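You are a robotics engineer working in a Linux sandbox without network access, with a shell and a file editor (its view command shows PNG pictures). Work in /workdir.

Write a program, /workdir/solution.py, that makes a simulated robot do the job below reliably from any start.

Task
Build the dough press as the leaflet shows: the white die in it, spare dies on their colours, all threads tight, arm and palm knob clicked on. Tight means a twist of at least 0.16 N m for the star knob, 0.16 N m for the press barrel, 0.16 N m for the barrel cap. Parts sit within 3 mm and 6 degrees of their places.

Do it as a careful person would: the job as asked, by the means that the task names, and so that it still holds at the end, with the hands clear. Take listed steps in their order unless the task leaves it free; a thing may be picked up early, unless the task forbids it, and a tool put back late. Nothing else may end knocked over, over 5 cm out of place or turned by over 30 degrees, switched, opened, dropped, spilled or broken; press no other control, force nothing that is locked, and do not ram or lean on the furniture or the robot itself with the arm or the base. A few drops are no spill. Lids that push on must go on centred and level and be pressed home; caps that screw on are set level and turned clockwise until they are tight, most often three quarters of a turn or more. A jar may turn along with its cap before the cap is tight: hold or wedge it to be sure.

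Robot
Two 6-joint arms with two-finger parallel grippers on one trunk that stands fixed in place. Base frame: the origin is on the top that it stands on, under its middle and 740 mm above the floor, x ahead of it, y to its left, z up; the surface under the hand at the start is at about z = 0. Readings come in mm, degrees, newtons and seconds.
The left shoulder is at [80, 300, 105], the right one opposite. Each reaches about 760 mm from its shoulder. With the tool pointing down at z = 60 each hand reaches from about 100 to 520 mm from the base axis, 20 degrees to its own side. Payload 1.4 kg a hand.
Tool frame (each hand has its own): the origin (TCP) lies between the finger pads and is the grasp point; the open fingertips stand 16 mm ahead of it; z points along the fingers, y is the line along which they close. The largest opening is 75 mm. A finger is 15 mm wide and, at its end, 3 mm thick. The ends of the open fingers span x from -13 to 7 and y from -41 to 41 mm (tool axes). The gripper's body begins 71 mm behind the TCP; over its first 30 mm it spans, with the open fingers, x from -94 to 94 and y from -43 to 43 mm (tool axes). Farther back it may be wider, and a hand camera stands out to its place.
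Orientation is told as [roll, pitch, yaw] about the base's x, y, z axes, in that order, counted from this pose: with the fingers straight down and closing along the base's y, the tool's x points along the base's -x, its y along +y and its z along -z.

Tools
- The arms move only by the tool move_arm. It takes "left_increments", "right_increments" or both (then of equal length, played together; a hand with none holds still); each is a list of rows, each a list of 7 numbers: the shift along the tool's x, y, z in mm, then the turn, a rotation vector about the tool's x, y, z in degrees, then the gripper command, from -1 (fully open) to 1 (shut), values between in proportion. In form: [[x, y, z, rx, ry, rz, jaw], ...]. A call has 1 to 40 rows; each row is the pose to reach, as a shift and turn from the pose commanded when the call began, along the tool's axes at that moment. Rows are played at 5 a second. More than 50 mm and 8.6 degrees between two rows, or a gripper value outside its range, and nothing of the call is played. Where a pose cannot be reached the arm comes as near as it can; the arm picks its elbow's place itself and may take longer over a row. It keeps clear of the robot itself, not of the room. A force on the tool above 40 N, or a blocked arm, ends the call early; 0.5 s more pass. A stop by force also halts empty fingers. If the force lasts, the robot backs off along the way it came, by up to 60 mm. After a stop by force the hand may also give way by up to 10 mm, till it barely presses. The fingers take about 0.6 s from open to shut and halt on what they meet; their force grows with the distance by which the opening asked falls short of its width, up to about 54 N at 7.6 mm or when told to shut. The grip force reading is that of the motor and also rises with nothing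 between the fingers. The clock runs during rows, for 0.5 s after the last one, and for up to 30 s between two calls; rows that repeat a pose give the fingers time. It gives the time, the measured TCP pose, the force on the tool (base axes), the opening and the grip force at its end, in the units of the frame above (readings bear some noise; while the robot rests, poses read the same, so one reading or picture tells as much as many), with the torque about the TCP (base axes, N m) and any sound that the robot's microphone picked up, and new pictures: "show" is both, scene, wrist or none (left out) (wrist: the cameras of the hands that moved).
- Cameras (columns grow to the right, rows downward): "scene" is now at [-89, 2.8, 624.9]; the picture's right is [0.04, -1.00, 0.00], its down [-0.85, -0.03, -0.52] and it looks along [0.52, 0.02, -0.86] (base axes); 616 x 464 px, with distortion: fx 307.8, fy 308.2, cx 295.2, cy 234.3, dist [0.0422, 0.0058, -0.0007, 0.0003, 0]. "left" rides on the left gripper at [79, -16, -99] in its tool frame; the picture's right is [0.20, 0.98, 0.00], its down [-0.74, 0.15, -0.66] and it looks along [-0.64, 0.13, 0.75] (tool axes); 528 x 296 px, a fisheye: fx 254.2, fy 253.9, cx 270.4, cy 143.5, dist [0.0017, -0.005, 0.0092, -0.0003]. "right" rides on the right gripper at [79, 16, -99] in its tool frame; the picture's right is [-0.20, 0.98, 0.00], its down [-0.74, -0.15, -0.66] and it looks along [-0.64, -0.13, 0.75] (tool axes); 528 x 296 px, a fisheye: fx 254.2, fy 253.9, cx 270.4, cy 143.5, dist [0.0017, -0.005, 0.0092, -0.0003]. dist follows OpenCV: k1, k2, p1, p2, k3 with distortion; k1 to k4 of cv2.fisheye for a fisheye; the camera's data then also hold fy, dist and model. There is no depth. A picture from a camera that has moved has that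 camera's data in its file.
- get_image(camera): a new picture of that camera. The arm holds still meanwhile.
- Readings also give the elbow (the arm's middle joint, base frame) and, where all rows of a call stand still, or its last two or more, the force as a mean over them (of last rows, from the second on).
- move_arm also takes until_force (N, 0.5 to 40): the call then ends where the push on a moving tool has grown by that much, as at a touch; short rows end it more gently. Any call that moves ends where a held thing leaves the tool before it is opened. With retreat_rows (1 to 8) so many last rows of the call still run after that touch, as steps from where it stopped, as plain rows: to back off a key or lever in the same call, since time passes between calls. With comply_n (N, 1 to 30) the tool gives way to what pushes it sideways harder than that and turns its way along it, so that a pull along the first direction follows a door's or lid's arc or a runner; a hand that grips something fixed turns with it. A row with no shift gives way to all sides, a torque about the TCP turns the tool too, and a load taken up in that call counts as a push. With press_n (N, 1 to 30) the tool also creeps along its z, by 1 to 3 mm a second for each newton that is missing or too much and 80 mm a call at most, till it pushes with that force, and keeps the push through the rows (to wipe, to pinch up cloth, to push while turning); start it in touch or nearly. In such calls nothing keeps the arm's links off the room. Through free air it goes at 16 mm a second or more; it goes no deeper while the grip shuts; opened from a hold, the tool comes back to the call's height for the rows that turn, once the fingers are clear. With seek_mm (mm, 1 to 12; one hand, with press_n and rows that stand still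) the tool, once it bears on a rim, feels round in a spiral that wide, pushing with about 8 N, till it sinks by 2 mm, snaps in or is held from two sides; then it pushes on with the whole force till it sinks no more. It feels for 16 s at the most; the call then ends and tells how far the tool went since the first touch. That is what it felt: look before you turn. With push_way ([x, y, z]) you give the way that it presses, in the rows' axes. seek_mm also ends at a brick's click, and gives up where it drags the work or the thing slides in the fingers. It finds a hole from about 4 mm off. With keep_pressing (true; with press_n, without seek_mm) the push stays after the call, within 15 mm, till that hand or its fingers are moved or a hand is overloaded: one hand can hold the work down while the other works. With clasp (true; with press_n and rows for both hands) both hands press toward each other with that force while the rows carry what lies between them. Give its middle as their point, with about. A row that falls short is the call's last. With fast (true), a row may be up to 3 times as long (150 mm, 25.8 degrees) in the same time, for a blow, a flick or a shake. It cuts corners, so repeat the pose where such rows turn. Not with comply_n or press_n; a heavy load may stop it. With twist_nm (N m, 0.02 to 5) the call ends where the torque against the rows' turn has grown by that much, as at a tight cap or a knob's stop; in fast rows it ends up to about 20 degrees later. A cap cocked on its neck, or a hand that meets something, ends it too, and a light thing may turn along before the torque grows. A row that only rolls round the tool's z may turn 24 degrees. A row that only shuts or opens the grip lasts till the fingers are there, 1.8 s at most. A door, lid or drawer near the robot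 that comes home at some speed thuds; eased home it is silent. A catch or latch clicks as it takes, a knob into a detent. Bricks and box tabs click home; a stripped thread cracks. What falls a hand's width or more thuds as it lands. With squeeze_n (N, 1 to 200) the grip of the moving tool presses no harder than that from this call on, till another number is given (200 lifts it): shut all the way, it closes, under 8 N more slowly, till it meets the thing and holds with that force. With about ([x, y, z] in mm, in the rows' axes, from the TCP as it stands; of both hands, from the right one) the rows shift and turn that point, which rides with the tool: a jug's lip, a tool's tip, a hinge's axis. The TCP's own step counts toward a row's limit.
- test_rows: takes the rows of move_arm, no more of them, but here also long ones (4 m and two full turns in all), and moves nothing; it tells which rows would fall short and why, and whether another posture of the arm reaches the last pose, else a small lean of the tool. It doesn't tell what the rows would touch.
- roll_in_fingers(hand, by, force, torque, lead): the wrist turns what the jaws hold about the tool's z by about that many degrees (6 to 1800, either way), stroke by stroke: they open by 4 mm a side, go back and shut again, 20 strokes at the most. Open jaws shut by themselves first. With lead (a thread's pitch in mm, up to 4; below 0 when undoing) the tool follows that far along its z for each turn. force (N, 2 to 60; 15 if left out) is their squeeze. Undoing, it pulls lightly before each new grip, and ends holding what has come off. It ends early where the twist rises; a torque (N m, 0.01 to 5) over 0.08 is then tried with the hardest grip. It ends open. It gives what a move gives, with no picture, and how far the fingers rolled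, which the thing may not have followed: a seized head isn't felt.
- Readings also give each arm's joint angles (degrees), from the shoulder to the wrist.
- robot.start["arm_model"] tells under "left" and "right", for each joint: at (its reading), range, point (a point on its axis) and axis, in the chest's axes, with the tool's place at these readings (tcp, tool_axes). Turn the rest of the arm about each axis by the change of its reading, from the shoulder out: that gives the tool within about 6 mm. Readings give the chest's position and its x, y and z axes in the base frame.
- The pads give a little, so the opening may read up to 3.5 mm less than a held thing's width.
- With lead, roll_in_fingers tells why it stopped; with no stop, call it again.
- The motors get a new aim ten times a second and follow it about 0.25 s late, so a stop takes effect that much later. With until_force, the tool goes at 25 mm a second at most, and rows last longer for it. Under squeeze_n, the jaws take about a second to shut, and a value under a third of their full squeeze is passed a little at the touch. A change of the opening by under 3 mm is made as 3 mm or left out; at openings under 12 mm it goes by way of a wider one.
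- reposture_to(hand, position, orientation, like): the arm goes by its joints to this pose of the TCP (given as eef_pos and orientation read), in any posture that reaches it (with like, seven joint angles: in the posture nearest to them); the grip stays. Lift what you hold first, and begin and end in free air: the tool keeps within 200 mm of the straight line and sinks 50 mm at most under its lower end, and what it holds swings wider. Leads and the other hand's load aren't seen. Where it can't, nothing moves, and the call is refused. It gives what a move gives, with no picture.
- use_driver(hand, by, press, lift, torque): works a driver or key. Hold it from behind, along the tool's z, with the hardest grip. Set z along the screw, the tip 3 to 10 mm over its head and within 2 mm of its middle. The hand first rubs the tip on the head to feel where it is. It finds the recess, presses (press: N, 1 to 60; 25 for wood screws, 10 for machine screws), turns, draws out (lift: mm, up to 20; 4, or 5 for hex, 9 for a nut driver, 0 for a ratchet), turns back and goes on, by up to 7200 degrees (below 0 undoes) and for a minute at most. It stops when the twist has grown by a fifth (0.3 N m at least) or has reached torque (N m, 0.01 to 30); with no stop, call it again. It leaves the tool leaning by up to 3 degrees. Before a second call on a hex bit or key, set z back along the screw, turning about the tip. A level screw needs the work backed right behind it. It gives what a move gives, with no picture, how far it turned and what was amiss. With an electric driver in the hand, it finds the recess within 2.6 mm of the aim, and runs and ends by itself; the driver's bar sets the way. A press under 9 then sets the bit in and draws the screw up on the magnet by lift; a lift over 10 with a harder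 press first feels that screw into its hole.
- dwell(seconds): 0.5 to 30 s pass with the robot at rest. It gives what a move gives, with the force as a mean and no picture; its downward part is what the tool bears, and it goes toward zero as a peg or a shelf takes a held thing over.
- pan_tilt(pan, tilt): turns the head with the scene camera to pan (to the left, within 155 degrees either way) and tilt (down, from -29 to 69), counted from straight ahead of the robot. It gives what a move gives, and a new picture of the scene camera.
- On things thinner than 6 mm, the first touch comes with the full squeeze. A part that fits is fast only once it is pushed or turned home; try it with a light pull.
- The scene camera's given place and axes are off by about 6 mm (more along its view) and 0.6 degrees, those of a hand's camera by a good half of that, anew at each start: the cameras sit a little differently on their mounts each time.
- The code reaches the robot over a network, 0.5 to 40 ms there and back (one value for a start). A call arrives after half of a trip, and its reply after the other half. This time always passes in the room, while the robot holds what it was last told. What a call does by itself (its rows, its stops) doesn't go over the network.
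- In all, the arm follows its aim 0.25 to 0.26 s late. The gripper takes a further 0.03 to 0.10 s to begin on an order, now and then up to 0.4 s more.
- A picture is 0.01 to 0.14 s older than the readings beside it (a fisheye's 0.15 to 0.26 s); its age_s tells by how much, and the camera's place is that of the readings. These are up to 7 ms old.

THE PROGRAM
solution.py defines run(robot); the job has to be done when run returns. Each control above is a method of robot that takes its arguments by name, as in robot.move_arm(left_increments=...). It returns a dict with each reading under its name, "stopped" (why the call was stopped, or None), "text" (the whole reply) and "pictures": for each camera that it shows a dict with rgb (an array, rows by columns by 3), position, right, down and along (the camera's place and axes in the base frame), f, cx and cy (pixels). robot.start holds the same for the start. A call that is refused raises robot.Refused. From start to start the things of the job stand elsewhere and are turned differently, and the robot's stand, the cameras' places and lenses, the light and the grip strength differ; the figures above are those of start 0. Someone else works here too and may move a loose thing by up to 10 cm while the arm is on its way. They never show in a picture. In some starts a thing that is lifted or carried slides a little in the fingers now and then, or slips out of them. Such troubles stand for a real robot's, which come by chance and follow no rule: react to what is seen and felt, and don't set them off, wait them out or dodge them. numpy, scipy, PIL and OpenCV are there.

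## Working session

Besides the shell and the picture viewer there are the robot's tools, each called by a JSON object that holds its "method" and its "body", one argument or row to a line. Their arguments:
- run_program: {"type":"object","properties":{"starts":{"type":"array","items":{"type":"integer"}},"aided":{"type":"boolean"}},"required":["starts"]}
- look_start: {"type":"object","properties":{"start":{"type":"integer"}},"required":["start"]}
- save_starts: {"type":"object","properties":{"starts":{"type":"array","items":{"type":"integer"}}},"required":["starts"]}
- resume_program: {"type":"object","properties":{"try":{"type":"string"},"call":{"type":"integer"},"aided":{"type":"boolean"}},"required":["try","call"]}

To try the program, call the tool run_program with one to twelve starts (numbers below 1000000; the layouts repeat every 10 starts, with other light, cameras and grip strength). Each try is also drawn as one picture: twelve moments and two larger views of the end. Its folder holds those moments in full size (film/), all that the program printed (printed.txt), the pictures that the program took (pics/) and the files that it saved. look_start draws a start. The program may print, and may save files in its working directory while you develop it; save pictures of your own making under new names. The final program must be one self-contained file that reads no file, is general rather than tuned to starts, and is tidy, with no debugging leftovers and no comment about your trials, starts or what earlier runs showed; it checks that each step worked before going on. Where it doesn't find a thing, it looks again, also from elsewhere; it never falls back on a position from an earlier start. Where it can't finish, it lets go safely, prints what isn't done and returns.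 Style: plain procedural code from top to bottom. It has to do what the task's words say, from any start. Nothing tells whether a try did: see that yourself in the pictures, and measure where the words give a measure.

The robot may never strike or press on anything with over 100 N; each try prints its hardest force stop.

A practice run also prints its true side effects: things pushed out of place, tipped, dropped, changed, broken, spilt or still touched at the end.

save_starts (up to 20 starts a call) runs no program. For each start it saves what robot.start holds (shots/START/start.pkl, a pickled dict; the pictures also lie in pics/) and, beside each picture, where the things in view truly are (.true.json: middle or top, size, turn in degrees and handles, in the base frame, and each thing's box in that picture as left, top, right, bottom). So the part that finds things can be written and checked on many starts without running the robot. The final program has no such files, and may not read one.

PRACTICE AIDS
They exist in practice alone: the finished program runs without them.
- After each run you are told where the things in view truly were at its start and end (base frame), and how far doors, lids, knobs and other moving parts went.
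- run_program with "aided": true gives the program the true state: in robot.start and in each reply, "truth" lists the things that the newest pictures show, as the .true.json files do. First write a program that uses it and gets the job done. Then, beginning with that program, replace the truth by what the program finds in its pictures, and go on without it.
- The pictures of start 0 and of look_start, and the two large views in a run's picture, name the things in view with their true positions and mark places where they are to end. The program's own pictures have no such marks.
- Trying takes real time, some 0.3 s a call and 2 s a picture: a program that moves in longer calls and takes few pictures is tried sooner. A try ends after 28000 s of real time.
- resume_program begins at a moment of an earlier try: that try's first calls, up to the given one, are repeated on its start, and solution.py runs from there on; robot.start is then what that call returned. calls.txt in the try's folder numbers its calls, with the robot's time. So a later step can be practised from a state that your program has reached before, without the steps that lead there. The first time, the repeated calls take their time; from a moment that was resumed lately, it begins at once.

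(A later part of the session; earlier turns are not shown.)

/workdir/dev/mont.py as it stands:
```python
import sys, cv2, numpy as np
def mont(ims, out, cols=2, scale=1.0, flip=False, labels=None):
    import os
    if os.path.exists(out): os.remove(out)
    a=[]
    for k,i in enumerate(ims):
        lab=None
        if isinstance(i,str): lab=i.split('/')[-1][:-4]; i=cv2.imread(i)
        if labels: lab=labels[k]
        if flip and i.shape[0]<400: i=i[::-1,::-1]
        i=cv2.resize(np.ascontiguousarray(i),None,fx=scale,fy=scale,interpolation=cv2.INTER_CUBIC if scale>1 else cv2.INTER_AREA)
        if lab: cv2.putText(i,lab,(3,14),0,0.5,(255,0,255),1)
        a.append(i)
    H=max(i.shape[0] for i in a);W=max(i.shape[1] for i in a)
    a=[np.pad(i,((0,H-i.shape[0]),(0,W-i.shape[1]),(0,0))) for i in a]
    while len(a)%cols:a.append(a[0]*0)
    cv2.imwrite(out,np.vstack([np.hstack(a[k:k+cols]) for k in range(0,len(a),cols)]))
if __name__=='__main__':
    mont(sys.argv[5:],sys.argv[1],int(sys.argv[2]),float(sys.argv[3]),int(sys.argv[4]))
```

```bash
cd /workdir/runs/010_start10 && grep -v "^\[[0-9]* [0-9]*s\]    move" log.txt | awk -F'[][ ]' '$2>=17' | cut -c1-175 | sed -n 1,90p; echo; tail -22 log.txt | cut -c1-200
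```

```text
[18 39s] spot cleaning pin left  True m 0.80 n 51 s 1.6 d [ 0.8  1.3 -0.5  1.5 -1.7  0. ] err [-0.3  0.2 -0.2] tilt 2/0
[25 52s] spot cleaning pin left  None m 0.81 n 21 s 0.3 d [ 0.  0.  0.  0. -0.  0.] err [ 1.2 -2.2 -2.2] tilt 1/1
[25 52s] spot stand left  True m 0.69 n 88 s 0.5 d [ 2.1  0.3  0.1 -0.  -0.2 -0.2] err [ 0.3 -1.2  0. ] tilt 0/0
[26 54s]       want [ 0.  -0.  27.5] got [-0.3 -2.1 26.7] tilt [0.1 0.1] f 0 lead [ 0.4  1.3  0.2 -0.5  0.6  0.6]
[27 54s] spot cleaning pin left  None m 0.78 n 20 s 2.5 d [ 0.  0. -0.  0. -0. -0.] err [ 0.8 -1.5 -2.3] tilt 0/2
[27 54s] spot stand left  True m 0.73 n 102 s 0.3 d [ 0.1  0.3 -0.1 -0.1 -0.1 -0.2] err [ 0.4 -1.1  0. ] tilt 0/0
[27 54s] SNAP cleaning pin lined up
[28 55s]       want [-0.  -0.  23.5] got [ 0.2 -1.4 23.6] tilt [ 0.  -0.1] f 0 lead [-0.2  1.4  0.3 -0.5 -0.4 -0.5]
[29 56s]       want [-0.  -0.  23.5] got [ 0.5 -1.3 21.7] tilt [0.3 0.1] f 0 lead [-0.4  1.  -1.2  0.6 -0.5 -0.6]
[30 57s]       want [-0.  -0.  23.5] got [ 0.6 -0.9 23. ] tilt [ 0.2 -0. ] f 0 lead [-0.6 -0.6 -1.1  0.5 -0.6 -0.5]
[31 59s]       want [ 0.  -0.  17.5] got [-0.8 -0.4 20.2] tilt [0.2 0.1] f 0 lead [-0.4 -0.7  1.2 -1.5 -0.6 -0.6]
[32 59s] spot cleaning pin left  None m 0.78 n 21 s 0.3 d [ 0.  0.  0. -0. -0.  0.] err [ 0.4 -2.  -0.8] tilt 0/2
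[32 59s] spot stand left  True m 0.70 n 103 s 0.3 d [-0.  -0.1  0.  -0.  -0.1  0. ] err [ 0.3 -1.  -0. ] tilt 0/0
[33 60s]       want [-0.  -0.  19.6] got [ 1.4  0.9 17.3] tilt [-0.3 -0. ] f [ 0.3 -0.7 -1. ] lead [-0.3 -0.4  0.6 -1.5 -0.5 -0.4]
[33 60s] cleaning pin left in True 6 [ 1.4  0.9 17.3]
[34 63s]       want [ 1.4  0.9 -1.5] got [1.3 0.1 0.9] tilt [0.  0.2] f 0 lead [ 0.2  0.9  1.  -1.4  0.6  0.4]
[35 63s] spot cleaning pin left  None m 0.84 n 17 s 2.7 d [-0. -0.  0.  0.  0.  0.] err [-0.1 -1.9 -1.1] tilt 0/2
[35 63s] spot stand left  True m 0.74 n 107 s 0.4 d [ 0.  -0.2  0.4 -0.  -0.  -0.1] err [ 0.3 -1.  -0. ] tilt 0/0
[35 63s] seen [1.2 0.3 0.7]
[38 67s] spot stand left  True m 0.72 n 93 s 0.4 d [ 0.2  0.4 -0.   0.  -0.   0.1] err [ 0.5 -1.1 -0. ] tilt 0/0
[38 67s] spot cleaning pin left  True m 0.84 n 48 s 1.0 d [ 0.2  1.1 -0.7  1.7 -1.9 -0.2] err [ 1.5 -1.1 -0.9] tilt 2/0
[38 67s] cleaning pin left at (1.5 1.4 0.1 | -1.9 -1.5 yaw -0.1) cleaning pin c=[286.0, -15.0, 48.0] yaw 92.0 tilt 0 (call 38)
[38 67s] SNAP drip cup
[40 72s] spot drip cup left  True m 0.75 n 151 s 2.7 d [ 2.9 -2.   2.7 -0.3  0.7  0.1] err [-2.6  1.6  1.1] tilt 1/0
[46 84s] spot drip cup left  True m 0.70 n 118 s 0.4 d [ 0.5 -0.1  0.3  0.4 -0.6 -0. ] err [-1.6 -0.4  2.4] tilt 0/1
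[46 84s] spot stand left  True m 0.78 n 371 s 1.8 d [-1.1 -1.2  0.7 -0.1  0.1 -0.1] err [-0.1 -1.3  0. ] tilt 0/0
[47 86s]       want [-0.  -0.  10.5] got [ 0.2  0.7 10.3] tilt [-0.3 -0. ] f 0 lead [ 0.4  1.   0.6 -0.4  0.7  0.4]
[48 86s] spot drip cup left  True m 0.75 n 118 s 0.1 d [ 0.   0.   0.   0.1 -0.1 -0. ] err [-0.6 -1.2  0.9] tilt 0/0
[48 86s] spot stand left  True m 0.79 n 376 s 0.2 d [ 0.2 -0.1  0.1  0.  -0.1 -0. ] err [-0.1 -1.3  0. ] tilt 0/0
[48 86s] SNAP drip cup lined up
[49 87s]       want [ 0.  -0.   6.5] got [-0.8 -0.   6.3] tilt [0.1 0.3] f 0 lead [ 0.6  0.8  0.7 -0.7  0.8 -0.6]
[50 88s]       want [ 0.  -0.   6.5] got [-0.9 -0.5  5.6] tilt [0.4 0. ] f 0 lead [ 0.4 -0.8  0.7 -0.8  0.6 -0.5]
[51 89s]       want [ 0.  -0.   6.5] got [-0.5  0.   4.5] tilt [ 0.3 -0.2] f 0 lead [-0.2 -1.   0.5 -0.4 -0.7 -0.6]
[52 90s]       want [ 0.  -0.   0.5] got [0.9 0.2 3. ] tilt [-0.1 -0.2] f 0 lead [-0.4  0.8  0.8 -0.8 -0.7 -0.5]
[53 90s] spot drip cup left  True m 0.72 n 119 s 0.1 d [-0.  0. -0.  0. -0. -0.] err [-0.4 -0.8  2.2] tilt 0/0
[53 90s] spot stand left  True m 0.79 n 364 s 0.3 d [0.1 0.  0.2 0.  0.  0. ] err [-0.1 -1.2  0. ] tilt 0/0
[54 92s]       want [-0. -0.  2.] got [-0.8 -0.4  2.1] tilt [-0.1  0.2] f [ 0.2  0.8 -1. ] lead [-0.4  1.2  0.9 -0.4  0.1  0.5]
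[55 93s]       want [-1.   1.1  0.6] got [-0.5 -0.3  1.8] tilt [-0.   0.1] f [ 0.7  0.1 -1. ] lead [-0.5  1.2  0.8 -1.9  1.3  0.4]
[56 95s]       want [ 1.  -1.1  0.3] got [-0.4 -0.1  2. ] tilt [0.  0.1] f [-0.4 -0.8 -1. ] lead [ 0.5  1.3  1.  -2.1 -0.1  0.8]
[57 96s]       want [-0.4  1.6  0.5] got [-0.6  0.   1.9] tilt [-0. -0.] f [ 1.2  0.1 -1. ] lead [-0.3  1.5  0.7 -2.5  1.6 -0.9]
[58 98s]       want [ 1.8 -1.1  0.4] got [0.2 0.1 1.9] tilt [-0.1 -0. ] f [-0.5 -1.3 -1. ] lead [ 0.7  1.5 -1.  -2.2 -0.5  0.7]
[59 99s]       want [-1.8  1.1  0.4] got [-0.2 -0.3  1.8] tilt [ 0.  -0.1] f [ 0.7  1.6 -1. ] lead [-0.6  1.6  1.2 -0.4  2.3 -1.1]
[60 100s]       want [ 0.8 -2.   0.3] got [-0.  -0.7  2. ] tilt [-0.   0.1] f [-1.7 -1.  -1. ] lead [ 0.7  1.6  1.5 -1.  -2.3  1.2]
[61 102s]       want [-2.4  0.6  0.5] got [-1.6 -0.6  2.3] tilt [ 0.  -0.1] f [ 1.1  2.  -1. ] lead [-0.6 -0.2  1.5 -0.3  2.7 -1. ]
[62 104s]       want [ 0.6 -2.8  0.8] got [-0.5 -0.6  2.1] tilt [-0.2 -0. ] f [-1.7 -1.7 -1. ] lead [ 0.9  0.9  1.3 -1.4 -2.8  1.5]
[63 105s]       want [-1.6  1.9  0.6] got [-0.9  0.6  2.1] tilt [-0.  -0.3] f [ 2.5  1.2 -1. ] lead [-0.8  1.3 -1.2 -2.4  3.1 -1.1]
[64 106s]       want [ 2.7 -1.   0.6] got [ 1.2 -0.5  2.2] tilt [-0.1  0.3] f [-1.1 -2.8 -1. ] lead [ 1.   1.3 -1.2 -1.9 -2.9  1.2]
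[65 108s]       want [-0.6  2.8  0.7] got [0.  0.6 2.2] tilt [0.2 0.1] f [ 2.6  1.5 -1. ] lead [-0.9  1.3  0.7 -2.4  3.5 -1.1]
[66 110s]       want [ 3.2 -0.5  0.7] got [1.  0.1 2. ] tilt [-0.   0.3] f [-0.9 -2.9 -1. ] lead [ 1.   1.3  0.6 -3.7 -2.9  1.3]
[67 111s]       want [-0.4  3.6  0.5] got [0.4 0.7 2. ] tilt [0.2 0.1] f [ 2.8  1.2 -1. ] lead [-1.   1.3  0.7 -3.1  3.4 -1.2]
[68 113s]       want [ 2.5 -1.8  0.5] got [ 1.2 -0.8  2.1] tilt [-0.2  0.2] f [-2.2 -2.  -1. ] lead [ 1.  -0.2  1.1 -1.4 -3.2  1.3]
[69 114s]       want [-2.5  1.8  0.6] got [-1.8  0.3  2.3] tilt [-0.  -0.1] f [ 1.7  2.5 -1. ] lead [-0.8 -0.2  1.2 -0.4  3.5 -1.3]
[70 116s]       want [ 0.4 -3.6  0.8] got [-0.3 -2.5  2.2] tilt [-0.2  0.2] f [-2.6 -1.5 -1. ] lead [ 0.9 -0.1  1.4 -0.4 -3.1  1.4]
[71 118s]       want [-3.5  0.9  0.7] got [-2.  -0.7  2.1] tilt [-0.  -0.2] f [ 2.1  2.1 -1. ] lead [-1.   1.   1.3 -1.1  3.6 -1.5]
[72 119s]       want [-0.2 -4.1  0.6] got [-0.7 -2.4  2.1] tilt [-0.3  0.2] f [-2.6 -1.5 -1. ] lead [ 1.   1.   1.6 -0.4 -3.1  1.5]
[73 121s]       want [-2.   2.3  0.6] got [-0.5  0.8  2. ] tilt [-0.2 -0.5] f [ 2.9  0.9 -1. ] lead [-1.   1.4 -1.5 -3.1  3.1 -1.2]
[74 122s]       want [ 4.1 -0.4  0.5] got [ 1.2 -0.4  2.2] tilt [0.1 0.3] f [-0.7 -2.9 -1. ] lead [ 0.9  1.4 -1.6 -2.7 -2.8  1. ]
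[74 122s] drip cup left in False 26 [ 1.2 -0.4  2.2]
[75 124s]       want [ 1.2 -0.4 -1.5] got [ 0.8 -0.2  2.5] tilt [-0.2 -0.1] f 0 lead [ 0.5 -0.1  0.8 -1.1  0.5 -0.6]
[76 124s] spot drip cup left  True m 0.75 n 119 s 0.3 d [ 0.1  0.   0.   0.  -0.1  0. ] err [-0.5 -0.9  2. ] tilt 0/0
[76 124s] spot stand left  True m 0.78 n 359 s 0.4 d [ 0.2  0.1  0.3 -0.  -0.   0. ] err [-0.  -1.3  0. ] tilt 0/0
[76 124s] seen [ 0.6 -0.4  2.2]
[79 129s] spot stand left  True m 0.79 n 387 s 1.0 d [-0.6 -0.6  0.1 -0.1  0.   0. ] err [-0.3 -1.2  0. ] tilt 0/0
[79 129s] spot drip cup left  True m 0.73 n 151 s 0.2 d [ 0.   0.2  0.2  0.4 -0.4 -0. ] err [-0.7 -0.7  1.9] tilt 1/0
[79 129s] drip cup left at (0.8 -0.5 2.4 | -0.4 0.4 yaw -119.6) drip cup c=[275.0, 66.0, 29.0] yaw 152.0 tilt 0 (call 79)
[79 129s] SNAP press arm
[81 134s] spot press arm left  True m 0.77 n 414 s 0.7 d [-1.5 -2.  -1.1 -0.1  0.9  0.4] err [-1.2  1.1 -1.1] tilt 1/0
[89 147s] spot press arm left  True m 0.65 n 213 s 3.1 d [ 3.2 -0.1  1.9  0.3 -0.9  0.1] err [-0.1 -0.2  1.2] tilt 0/1
[89 147s] spot stand left  True m 0.76 n 579 s 0.3 d [-0.   0.3 -0.2  0.2  0.1 -0.1] err [-0.1 -1.2  0.1] tilt 0/0
[90 149s]       want [-0.   0.  32.5] got [-1.3 -0.6 32. ] tilt [0.5 0.2] f 0 lead [-0.4 -1.2  0.4 -1.   0.2 -0.5]
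[91 149s] spot press arm left  True m 0.63 n 214 s 0.2 d [ 0.2  0.  -0.2 -0.  -0.1  0. ] err [ 0.1 -0.6  1. ] tilt 0/1
[91 149s] spot stand left  True m 0.77 n 554 s 0.3 d [ 0.2 -0.2  0.2 -0.   0.  -0. ] err [-0.2 -1.3  0.1] tilt 0/0
[91 149s] SNAP press arm lined up
[92 151s]       want [-0.  -0.  13.8] got [-1.3  0.6 13.1] tilt [ 0.1 -0.1] f 0 lead [ 0.2 -0.9  0.2 -0.9 -0.7  0.6]
[93 152s]       want [-0.  -0.  13.8] got [-0.2  0.5 13.4] tilt [ 0.1 -0.2] f 0 lead [ 0.3 -0.9 -1.3  0.6 -0.8  0.5]
[94 154s]       want [-0.  -0.   7.8] got [-0.8 -0.8  8.6] tilt [0.3 0. ] f 0 lead [ 0.2 -0.9  0.6 -1.  -1.1 -0.6]
[94 154s] press arm left in True 3 [-0.8 -0.8  8.6]
[95 155s]       want [-0.8 -0.8 -1.5] got [-1.3 -0.4  4.4] tilt [-0.4 -0.7] f 0 lead [-0.1 -0.1  1.2 -1.6 -1.1 -0.6]
[96 157s]       want [-1.3 -0.4  3.9] got [-1.  -1.   3.8] tilt [-0.4 -0.7] f [ 0  0 -5] lead [-0.2  0.8  1.8 -1.2 -1.4 -0.6]
[96 157s] 5 [-1.  -1.   3.8] [3.5, -2.9, 9.3] False
[97 158s]       want [-1.  -1.   3.3] got [-1.8 -0.3  2.1] tilt [-0.4 -0.8] f [  0   0 -10] lead [-0.   1.6  2.4 -0.9 -1.6 -0.5]
[97 158s] 10 [-1.8 -0.3  2.1] [3.5, -3.6, 13.8] False
[98 159s]       want [-1.8 -0.3  1.6] got [-1.3 -0.9  1.7] tilt [-0.4 -0.8] f [  0   0 -15] lead [-0.2  2.4  3.3 -1.  -1.9 -0.5]
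[98 159s] 15 [-1.3 -0.9  1.7] [3.0, -2.6, 18.2] False
[99 160s]       want [-1.3 -0.9  1.2] got [-1.9 -2.4  0.2] tilt [-0.2 -0.5] f [  0   0 -20] lead [-0.2  3.3  4.  -1.1 -2.1 -0.6]
[99 160s] 20 [-1.9 -2.4  0.2] [1.9, -1.1, 23.2] False
[100 161s]       want [-1.9 -2.4 -0.3] got [-2.5 -2.4 -1.9] tilt [-0.  -0.2] f [  0   0 -25] lead [-0.1  3.8  4.8 -1.3 -2.3 -0.6]
[100 161s] 25 [-2.5 -2.4 -1.9] [1.7, -2.2, 25.5] False
[101 162s]       want [-2.5 -2.4 -2.4] got [-2.6 -2.5 -3.3] tilt [-0.  -0.1] f [  0   0 -30] lead [-0.1  4.5  5.8 -1.5 -2.5 -0.6]
[101 162s] 30 [-2.6 -2.5 -3.3] [3.1, -2.7, 31.3] False

[110 181s]    move r 4  [ 420.9 -312.7   34.9] e [-1. 30. 86. 61. 89. -2.] F [7.8, -0.1, 0.8] [-0.06, 0.06, -0.03] op 51.9 
[111 183s]    move r 6  [ 424.3 -314.2   20.8] e [-2. 31. 89. 57. 89. -2.] F [1.3, 1.5, 1.7] [-0.01, 0.06, -0.07] op 51.9 
[112 184s]    move r 2  [ 422.3 -314.5   19.3] e [-2. 31. 90. 57. 89. -2.] F [2.1, 1.3, 3.7] [0.02, 0.06, 0.05] op 51.9 
[113 186s]    move r 2  [ 422.6 -314.2   19.1] e [-2. 31. 90. 57. 90. -2.] F [2.5, 0.6, 4.3] [0.07, 0.05, 0.08] op 34.7 
[114 187s]    move r 5  [ 420.2 -314.    42.5] e [-2. 30. 85. 63. 90. -2.] F [-2.3, 1.4, -4.3] [0.05, -0.08, 0.02] op 34.7 
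[115 195s]    move r 32  [ 343.  -105.    52.3] e [ 27.  17. 102.  60.  90.  91.] F [-0.2, -1.1, 1.8] [-0.03, -0.02, 0.06] op 34.7 
[116 195s] spot star knob right True m 0.61 n 63 s 0.3 d [-0.7 -0.4 -0.2  0.5 -0.9 -0.2] err [-1.7  1.3  0.5] tilt 1/2
[117 197s]    move r 4  [ 344.1 -102.4   30.9] e [ 28.  18. 104.  56.  91.  92.] F [0.3, -1.2, 2.7] [0.01, 0.08, 0.12] op 34.7 
[118 199s]    move r 7  [ 346.2 -103.1   27.6] e [ 28.  19. 105.  55.  91.  91.] F [0.9, -0.6, 5.6] [-0.02, 0.05, -0.05] op 34.7 
[119 201s]    move r 2  [ 346.8 -104.1   28.5] e [ 28.  19. 104.  55.  91.  91.] F [-0.7, -0.3, 0.0] [-0.03, 0.02, 0.03] op 51.9 
[120 203s]    move r 8  [ 345.7 -103.6   56.2] e [28. 18. 99. 62. 91. 91.] F [0.7, -1.3, -3.8] [0.05, -0.04, -0.03] op 51.9 
[121 212s]    move r 37  [ 359.2 -125.9   62.3] e [ 23.  18.  98.  66.  60. -94.] F [0.9, -0.1, 2.1] [-0.09, -0.04, -0.06] op 74.9 
[122 212s] spot star knob right True m 0.63 n 78 s 0.9 d [-2.4 -0.5  0.2 -0.6 -0.7  1.2] err [-1.9  0.3 -0.5] tilt 1/0
[123 213s]    move r 3  [ 356.2 -120.3   50.9] e [ 24.  18. 100.  63.  59. -95.] F [1.4, -1.1, 2.4] [-0.1, 0.03, -0.01] op 51.9 
[124 215s]    move r 6  [ 349.4 -107.2   26.5] e [ 26.  19. 104.  57.  59. -93.] F [-0.2, -0.9, 2.8] [-0.06, 0.0, 0.04] op 51.9 
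[125 216s]    move r 2  [ 348.7 -110.2   27. ] e [ 26.  19. 105.  57.  59. -92.] F [6.6, 0.3, 2.0] [-0.12, -0.02, 0.06] op 51.9 
[126 217s]    move r 2  [ 346.5 -110.5   26.4] e [ 26.  19. 105.  57.  59. -92.] F [4.9, 1.3, 1.5] [-0.06, -0.03, 0.05] op 35.1 
[127 218s]    move r 1  [ 346.3 -110.5   26.4] e [ 26.  19. 105.  58.  59. -92.] F [5.0, 0.6, 0.8] [-0.02, -0.06, 0.05] op 51.9 
[128 220s]    move r 7  [ 357.8 -127.6   57.2] e [ 23.  19.  98.  66.  59. -96.] F [-1.3, 1.2, -3.0] [0.03, -0.04, -0.08] op 51.9 
[128 220s] star knob missed the star knob
[128 220s] SNAP end
[128 220s] real 402 s, sim 220 s, cpu 17 s
```

```bash
cd /workdir/runs/010_start11 && awk -F'[][ ]' '$2>=112' log.txt | cut -c1-190; cd ..; python3 ../dev/mont.py ../pics/a.png 2 0.75 0 010_start10/v026.jpg 010_start10/v076.jpg 010_start10/v091.jpg 010_start10/v106.jpg 010_start11/v115.jpg $(ls 010_start10/v12*.jpg|tail -1); ls 010_start10/*.jpg 010_start11/*.jpg | tr '\n' ' ' | sed 's/010_start1//g'
```

```text
[112 198s]    move l 21  [269.5 135.3 156. ] e [ 39.  -0.  97.  75.  87. -17.] F [-1.6, -1.2, 1.8] [-0.02, 0.13, 0.04] op 34.8 
[113 198s] spot star knob left  True m 0.66 n 64 s 0.2 d [ 0.1 -0.1 -0.2 -0.  -0.1 -0.6] err [ 0.4 -0.  -0.1] tilt 0/1
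[113 198s] spot stand left  True m 0.79 n 411 s 0.4 d [-0.1 -0.2 -0.3  0.1 -0.  -0.1] err [0.8 0.1 0.1] tilt 0/0
[113 198s] spot press arm left  True m 0.67 n 241 s 0.6 d [ 0.6 -0.2 -0.3  0.2 -0.   0. ] err [0.4 0.2 0.8] tilt 1/0
[114 200s]    move l 5  [271.6 135.1 145.9] e [ 39.  -0.  99.  72.  88. -17.] F [3.3, -3.8, 3.1] [-0.02, 0.08, 0.03] op 34.8 
[114 200s]       want [-0.  0. 21.] got [ 1.1  1.2 20.2] tilt [ 0.3 -0.3] f 0 lead [-1.  -0.9  1.2 -0.7  0.3 -1.1]
[115 200s] spot star knob left  True m 0.67 n 64 s 0.0 d [-0.   0.  -0.   0.1 -0.  -0. ] err [ 0.5 -0.4 -0.3] tilt 0/1
[115 200s] spot stand left  True m 0.79 n 420 s 0.3 d [ 0.1  0.  -0.1  0.  -0.1  0. ] err [0.8 0.1 0.1] tilt 0/0
[115 200s] spot press arm left  True m 0.65 n 201 s 0.7 d [ 0.1 -0.1 -0.1  0.1 -0.1  0.1] err [0.4 0.1 0.8] tilt 1/0
[115 200s] SNAP star knob lined up
[116 201s]    move l 3  [269.9 135.2 141.9] e [ 39.  -1. 100.  71.  88. -17.] F [3.7, -4.4, 2.8] [0.13, 0.02, 0.03] op 34.8 
[116 201s]       want [-0. -0. 17.] got [ 0.2  0.2 16.4] tilt [0.3 0. ] f 0 lead [-0.9 -1.2  1.3 -0.8 -0.8 -1. ]
[117 203s]    move l 7  [270.2 136.2 135.8] e [ 38.  -1. 102.  70.  87. -17.] F [4.6, -4.2, 4.7] [0.15, 0.31, 0.09] op 34.8 
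[117 203s]       want [-0. -0. 11.] got [-0.4 -0.1 10.4] tilt [-0.   0.4] f 0 lead [-0.5 -1.2  1.4 -0.9 -0.5 -0.7]
[117 203s] star knob left in True 2 [-0.4 -0.1 10.4]
[118 205s]    move l 8  [269.  135.7 135.2] e [ 39.  -3. 104.  68.  87. -17.] F [3.9, -1.3, 11.5] [-0.08, 0.46, -0.1] op 34.8 
[118 205s]       want [-0.4 -0.1 -1.5] got [ 0.5 -0.3  9.9] tilt [-1.5 -1.5] f 0 lead [ 0.   0.9  2.  -1.4  0.7  0.3]
[119 213s]    move l 34 {'twist_nm': 0.3} [271.7 137.  134.9] e [ 39.  -1. 102.  81.  79. -97.] F [-4.3, 2.4, 1.5] [-0.04, 0.12, 0.1] op 34.8 
[119 213s]       spin -80 got -79.4 [0.4 0.1 9.6] tq 0.1
[119 213s] stroke [0.4 0.1 9.6] None [-0.04, 0.12, 0.1]
[120 214s]    move l 3  [271.7 136.  135.1] e [ 39.  -1. 102.  81.  79. -97.] F [1.0, -2.8, 7.6] [0.12, 0.12, 0.03] op 34.8 
[120 214s]       want [0.4 0.1 9.1] got [0.5 0.3 9.6] tilt [-1.8  1.2] f [0 0 0] lead [-0.4  0.7  1.2 -0.9  0.6 -1. ]
[121 215s]    move l 2  [273.1 136.3 131.4] e [ 39.  -1. 103.  80.  79. -98.] F [-1.1, -0.3, 1.9] [0.01, 0.05, 0.04] op 55.9 
[122 218s]    move l 12  [273.1 139.9 129.4] e [ 38.  -2. 105.  69.  84. -37.] F [2.9, -4.1, 2.8] [0.0, 0.07, -0.07] op 55.9 
[123 220s]    move l 2  [270.1 138.8 129.2] e [ 38.  -2. 105.  69.  84. -37.] F [2.3, -3.6, 2.3] [0.08, 0.09, -0.09] op 34.8 
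[124 222s]    move l 10  [270.2 139.1 128.9] e [ 38.  -3. 105.  67.  87. -17.] F [4.0, -2.5, 6.5] [-0.25, 0.24, -0.1] op 34.8 
[124 222s]       spin 20 got 20.0 [0.4 0.6 9.3] tq -0.1
[125 231s]    move l 34 {'twist_nm': 0.3} [271.8 136.2 128.7] e [ 39.  -1. 103.  80.  80. -97.] F [-2.3, 2.1, 1.3] [0.01, 0.28, 0.11] op 34.8 
[125 231s]       spin -80 got -79.0 [ 0.8 -0.3  9.3] tq 0.11
[125 231s] stroke [ 0.8 -0.3  9.3] None [0.01, 0.28, 0.11]
[126 232s]    move l 3  [273.2 137.2 128.8] e [ 39.  -1. 103.  80.  80. -97.] F [0.6, 0.3, 5.0] [-0.05, 0.13, 0.09] op 34.8 
[126 232s]       want [ 0.8 -0.3  8.8] got [ 0.8 -0.1  9.3] tilt [-0.1  2.2] f [0 0 0] lead [ 0.2  0.7  1.2 -0.9  1.  -1. ]
[127 234s]    move l 2  [274.5 137.6 128.4] e [ 39.  -0. 103.  80.  80. -97.] F [0.4, 0.6, 2.2] [0.0, 0.14, 0.1] op 55.9 
[128 236s]    move l 12  [270.8 141.3 125.6] e [ 39.  -2. 106.  69.  84. -36.] F [4.4, -3.6, 2.8] [0.0, 0.08, -0.08] op 55.9 
[129 238s]    move l 2  [269.7 139.5 125.4] e [ 39.  -2. 106.  69.  84. -36.] F [3.0, -4.5, 3.2] [0.09, 0.08, -0.06] op 34.8 
[130 248s]    move l 34 {'twist_nm': 0.3} [273.4 137.2 124.7] e [  39.   -0.  104.   83.   82. -117.] F [-3.8, 1.9, 0.6] [0.0, 0.03, 0.1] op 34.8 
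[130 248s]       spin -80 got -79.1 [-0.2 -1.   8.8] tq 0.1
[130 248s] stroke [-0.2 -1.   8.8] None [0.0, 0.03, 0.1]
[130 248s] star knob a pose is beyond the left arm
[130 248s] SNAP end
[130 248s] real 475 s, sim 248 s, cpu 20 s
0/v008.jpg 0/v010.jpg 0/v013.jpg 0/v015.jpg 0/v018.jpg 0/v025.jpg 0/v027.jpg 0/v032.jpg 0/v035.jpg 0/v038.jpg 0/v040.jpg 0/v046.jpg 0/v048.jpg 0/v053.jpg 0/v076.jpg 0/v079.jpg 0/v081.jpg 0/v089.jpg 0/v091.jpg 0/v103.jpg 0/v106.jpg 0/v109.jpg 0/v116.jpg 0/v122.jpg 1/v008.jpg 1/v010.jpg 1/v013.jpg 1/v015.jpg 1/v018.jpg 1/v024.jpg 1/v026.jpg 1/v032.jpg 1/v035.jpg 1/v037.jpg 1/v045.jpg 1/v047.jpg 1/v051.jpg 1/v074.jpg 1/v077.jpg 1/v079.jpg 1/v086.jpg 1/v088.jpg 1/v101.jpg 1/v104.jpg 1/v106.jpg 1/v113.jpg 1/v115.jpg [ WARN:0@0.010] global loadsave.cpp:275 findDecoder imread_('010_start10/v026.jpg'): can't open/read file: check file path/integrity
Traceback (most recent call last):
  File "/workdir/runs/../dev/mont.py", line 19, in <module>
    mont(sys.argv[5:],sys.argv[1],int(sys.argv[2]),float(sys.argv[3]),int(sys.argv[4]))
    ~~~~^^^^^^^^^^^^^^^^^^^^^^^^^^^^^^^^^^^^^^^^^^^^^^^^^^^^^^^^^^^^^^^^^^^^^^^^^^^^^^^
  File "/workdir/runs/../dev/mont.py", line 11, in mont
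    i=cv2.resize(np.ascontiguousarray(i),None,fx=scale,fy=scale,interpolation=cv2.INTER_CUBIC if scale>1 else cv2.INTER_AREA)
cv2.error: OpenCV(4.12.0) :-1: error: (-5:Bad argument) in function 'resize'
> Overload resolution failed:
>  - src data type = object is not supported
>  - Expected Ptr<cv::UMat> for argument 'src'
```

```bash
cd /workdir/runs; python3 ../dev/mont.py ../pics/a.png 2 0.75 0 010_start10/v027.jpg 010_start10/v076.jpg 010_start10/v091.jpg 010_start10/v106.jpg 010_start11/v115.jpg 010_start10/v122.jpg; grep -il "click\|sound" 010_start1*/log.txt; awk -F'[][ ]' '$2>=94 && $2<=102' 010_start10/log.txt | grep move | cut -c1-250
```

```text
[94 154s]    move l 7  [271.5 159.2 118.3] e [ 37.  -3. 108.  69.  84. -50.] F [3.6, -2.8, -0.1] [0.19, 0.0, 0.09] op 31.6 
[95 155s]    move l 7  [272.2 160.9 114.1] e [ 37.  -4. 110.  67.  84. -50.] F [5.3, -3.0, 7.1] [0.33, 0.53, 0.07] op 31.6 
[96 157s]    move l 3  [270.7 159.8 113.5] e [ 37.  -4. 110.  67.  84. -50.] F [3.5, -2.9, 9.3] [0.34, 0.55, 0.12] op 31.6 
[97 158s]    move l 3  [271.4 160.6 111.9] e [ 37.  -4. 111.  67.  84. -50.] F [3.5, -3.6, 13.8] [0.27, 0.55, 0.11] op 31.6 heard: snap
[98 159s]    move l 3  [270.8 160.1 111.5] e [ 37.  -4. 111.  67.  84. -50.] F [3.0, -2.6, 18.2] [0.2, 0.5, 0.04] op 31.6 
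[99 160s]    move l 3  [269.4 160.6 110.1] e [ 37.  -4. 111.  67.  84. -50.] F [1.9, -1.1, 23.2] [0.23, 0.51, 0.09] op 31.6 
[100 161s]    move l 3  [269.4 161.1 108. ] e [ 37.  -4. 111.  67.  84. -50.] F [1.7, -2.2, 25.5] [0.22, 0.45, 0.06] op 31.6 
[101 162s]    move l 3  [269.3 161.2 106.5] e [ 37.  -4. 112.  66.  84. -50.] F [3.1, -2.7, 31.3] [0.12, 0.47, 0.11] op 31.6 
[102 164s]    move l 4  [271.2 160.3 112.2] e [ 37.  -5. 111.  66.  84. -50.] F [3.1, -2.7, 7.1] [0.41, 0.56, 0.09] op 31.6 
```

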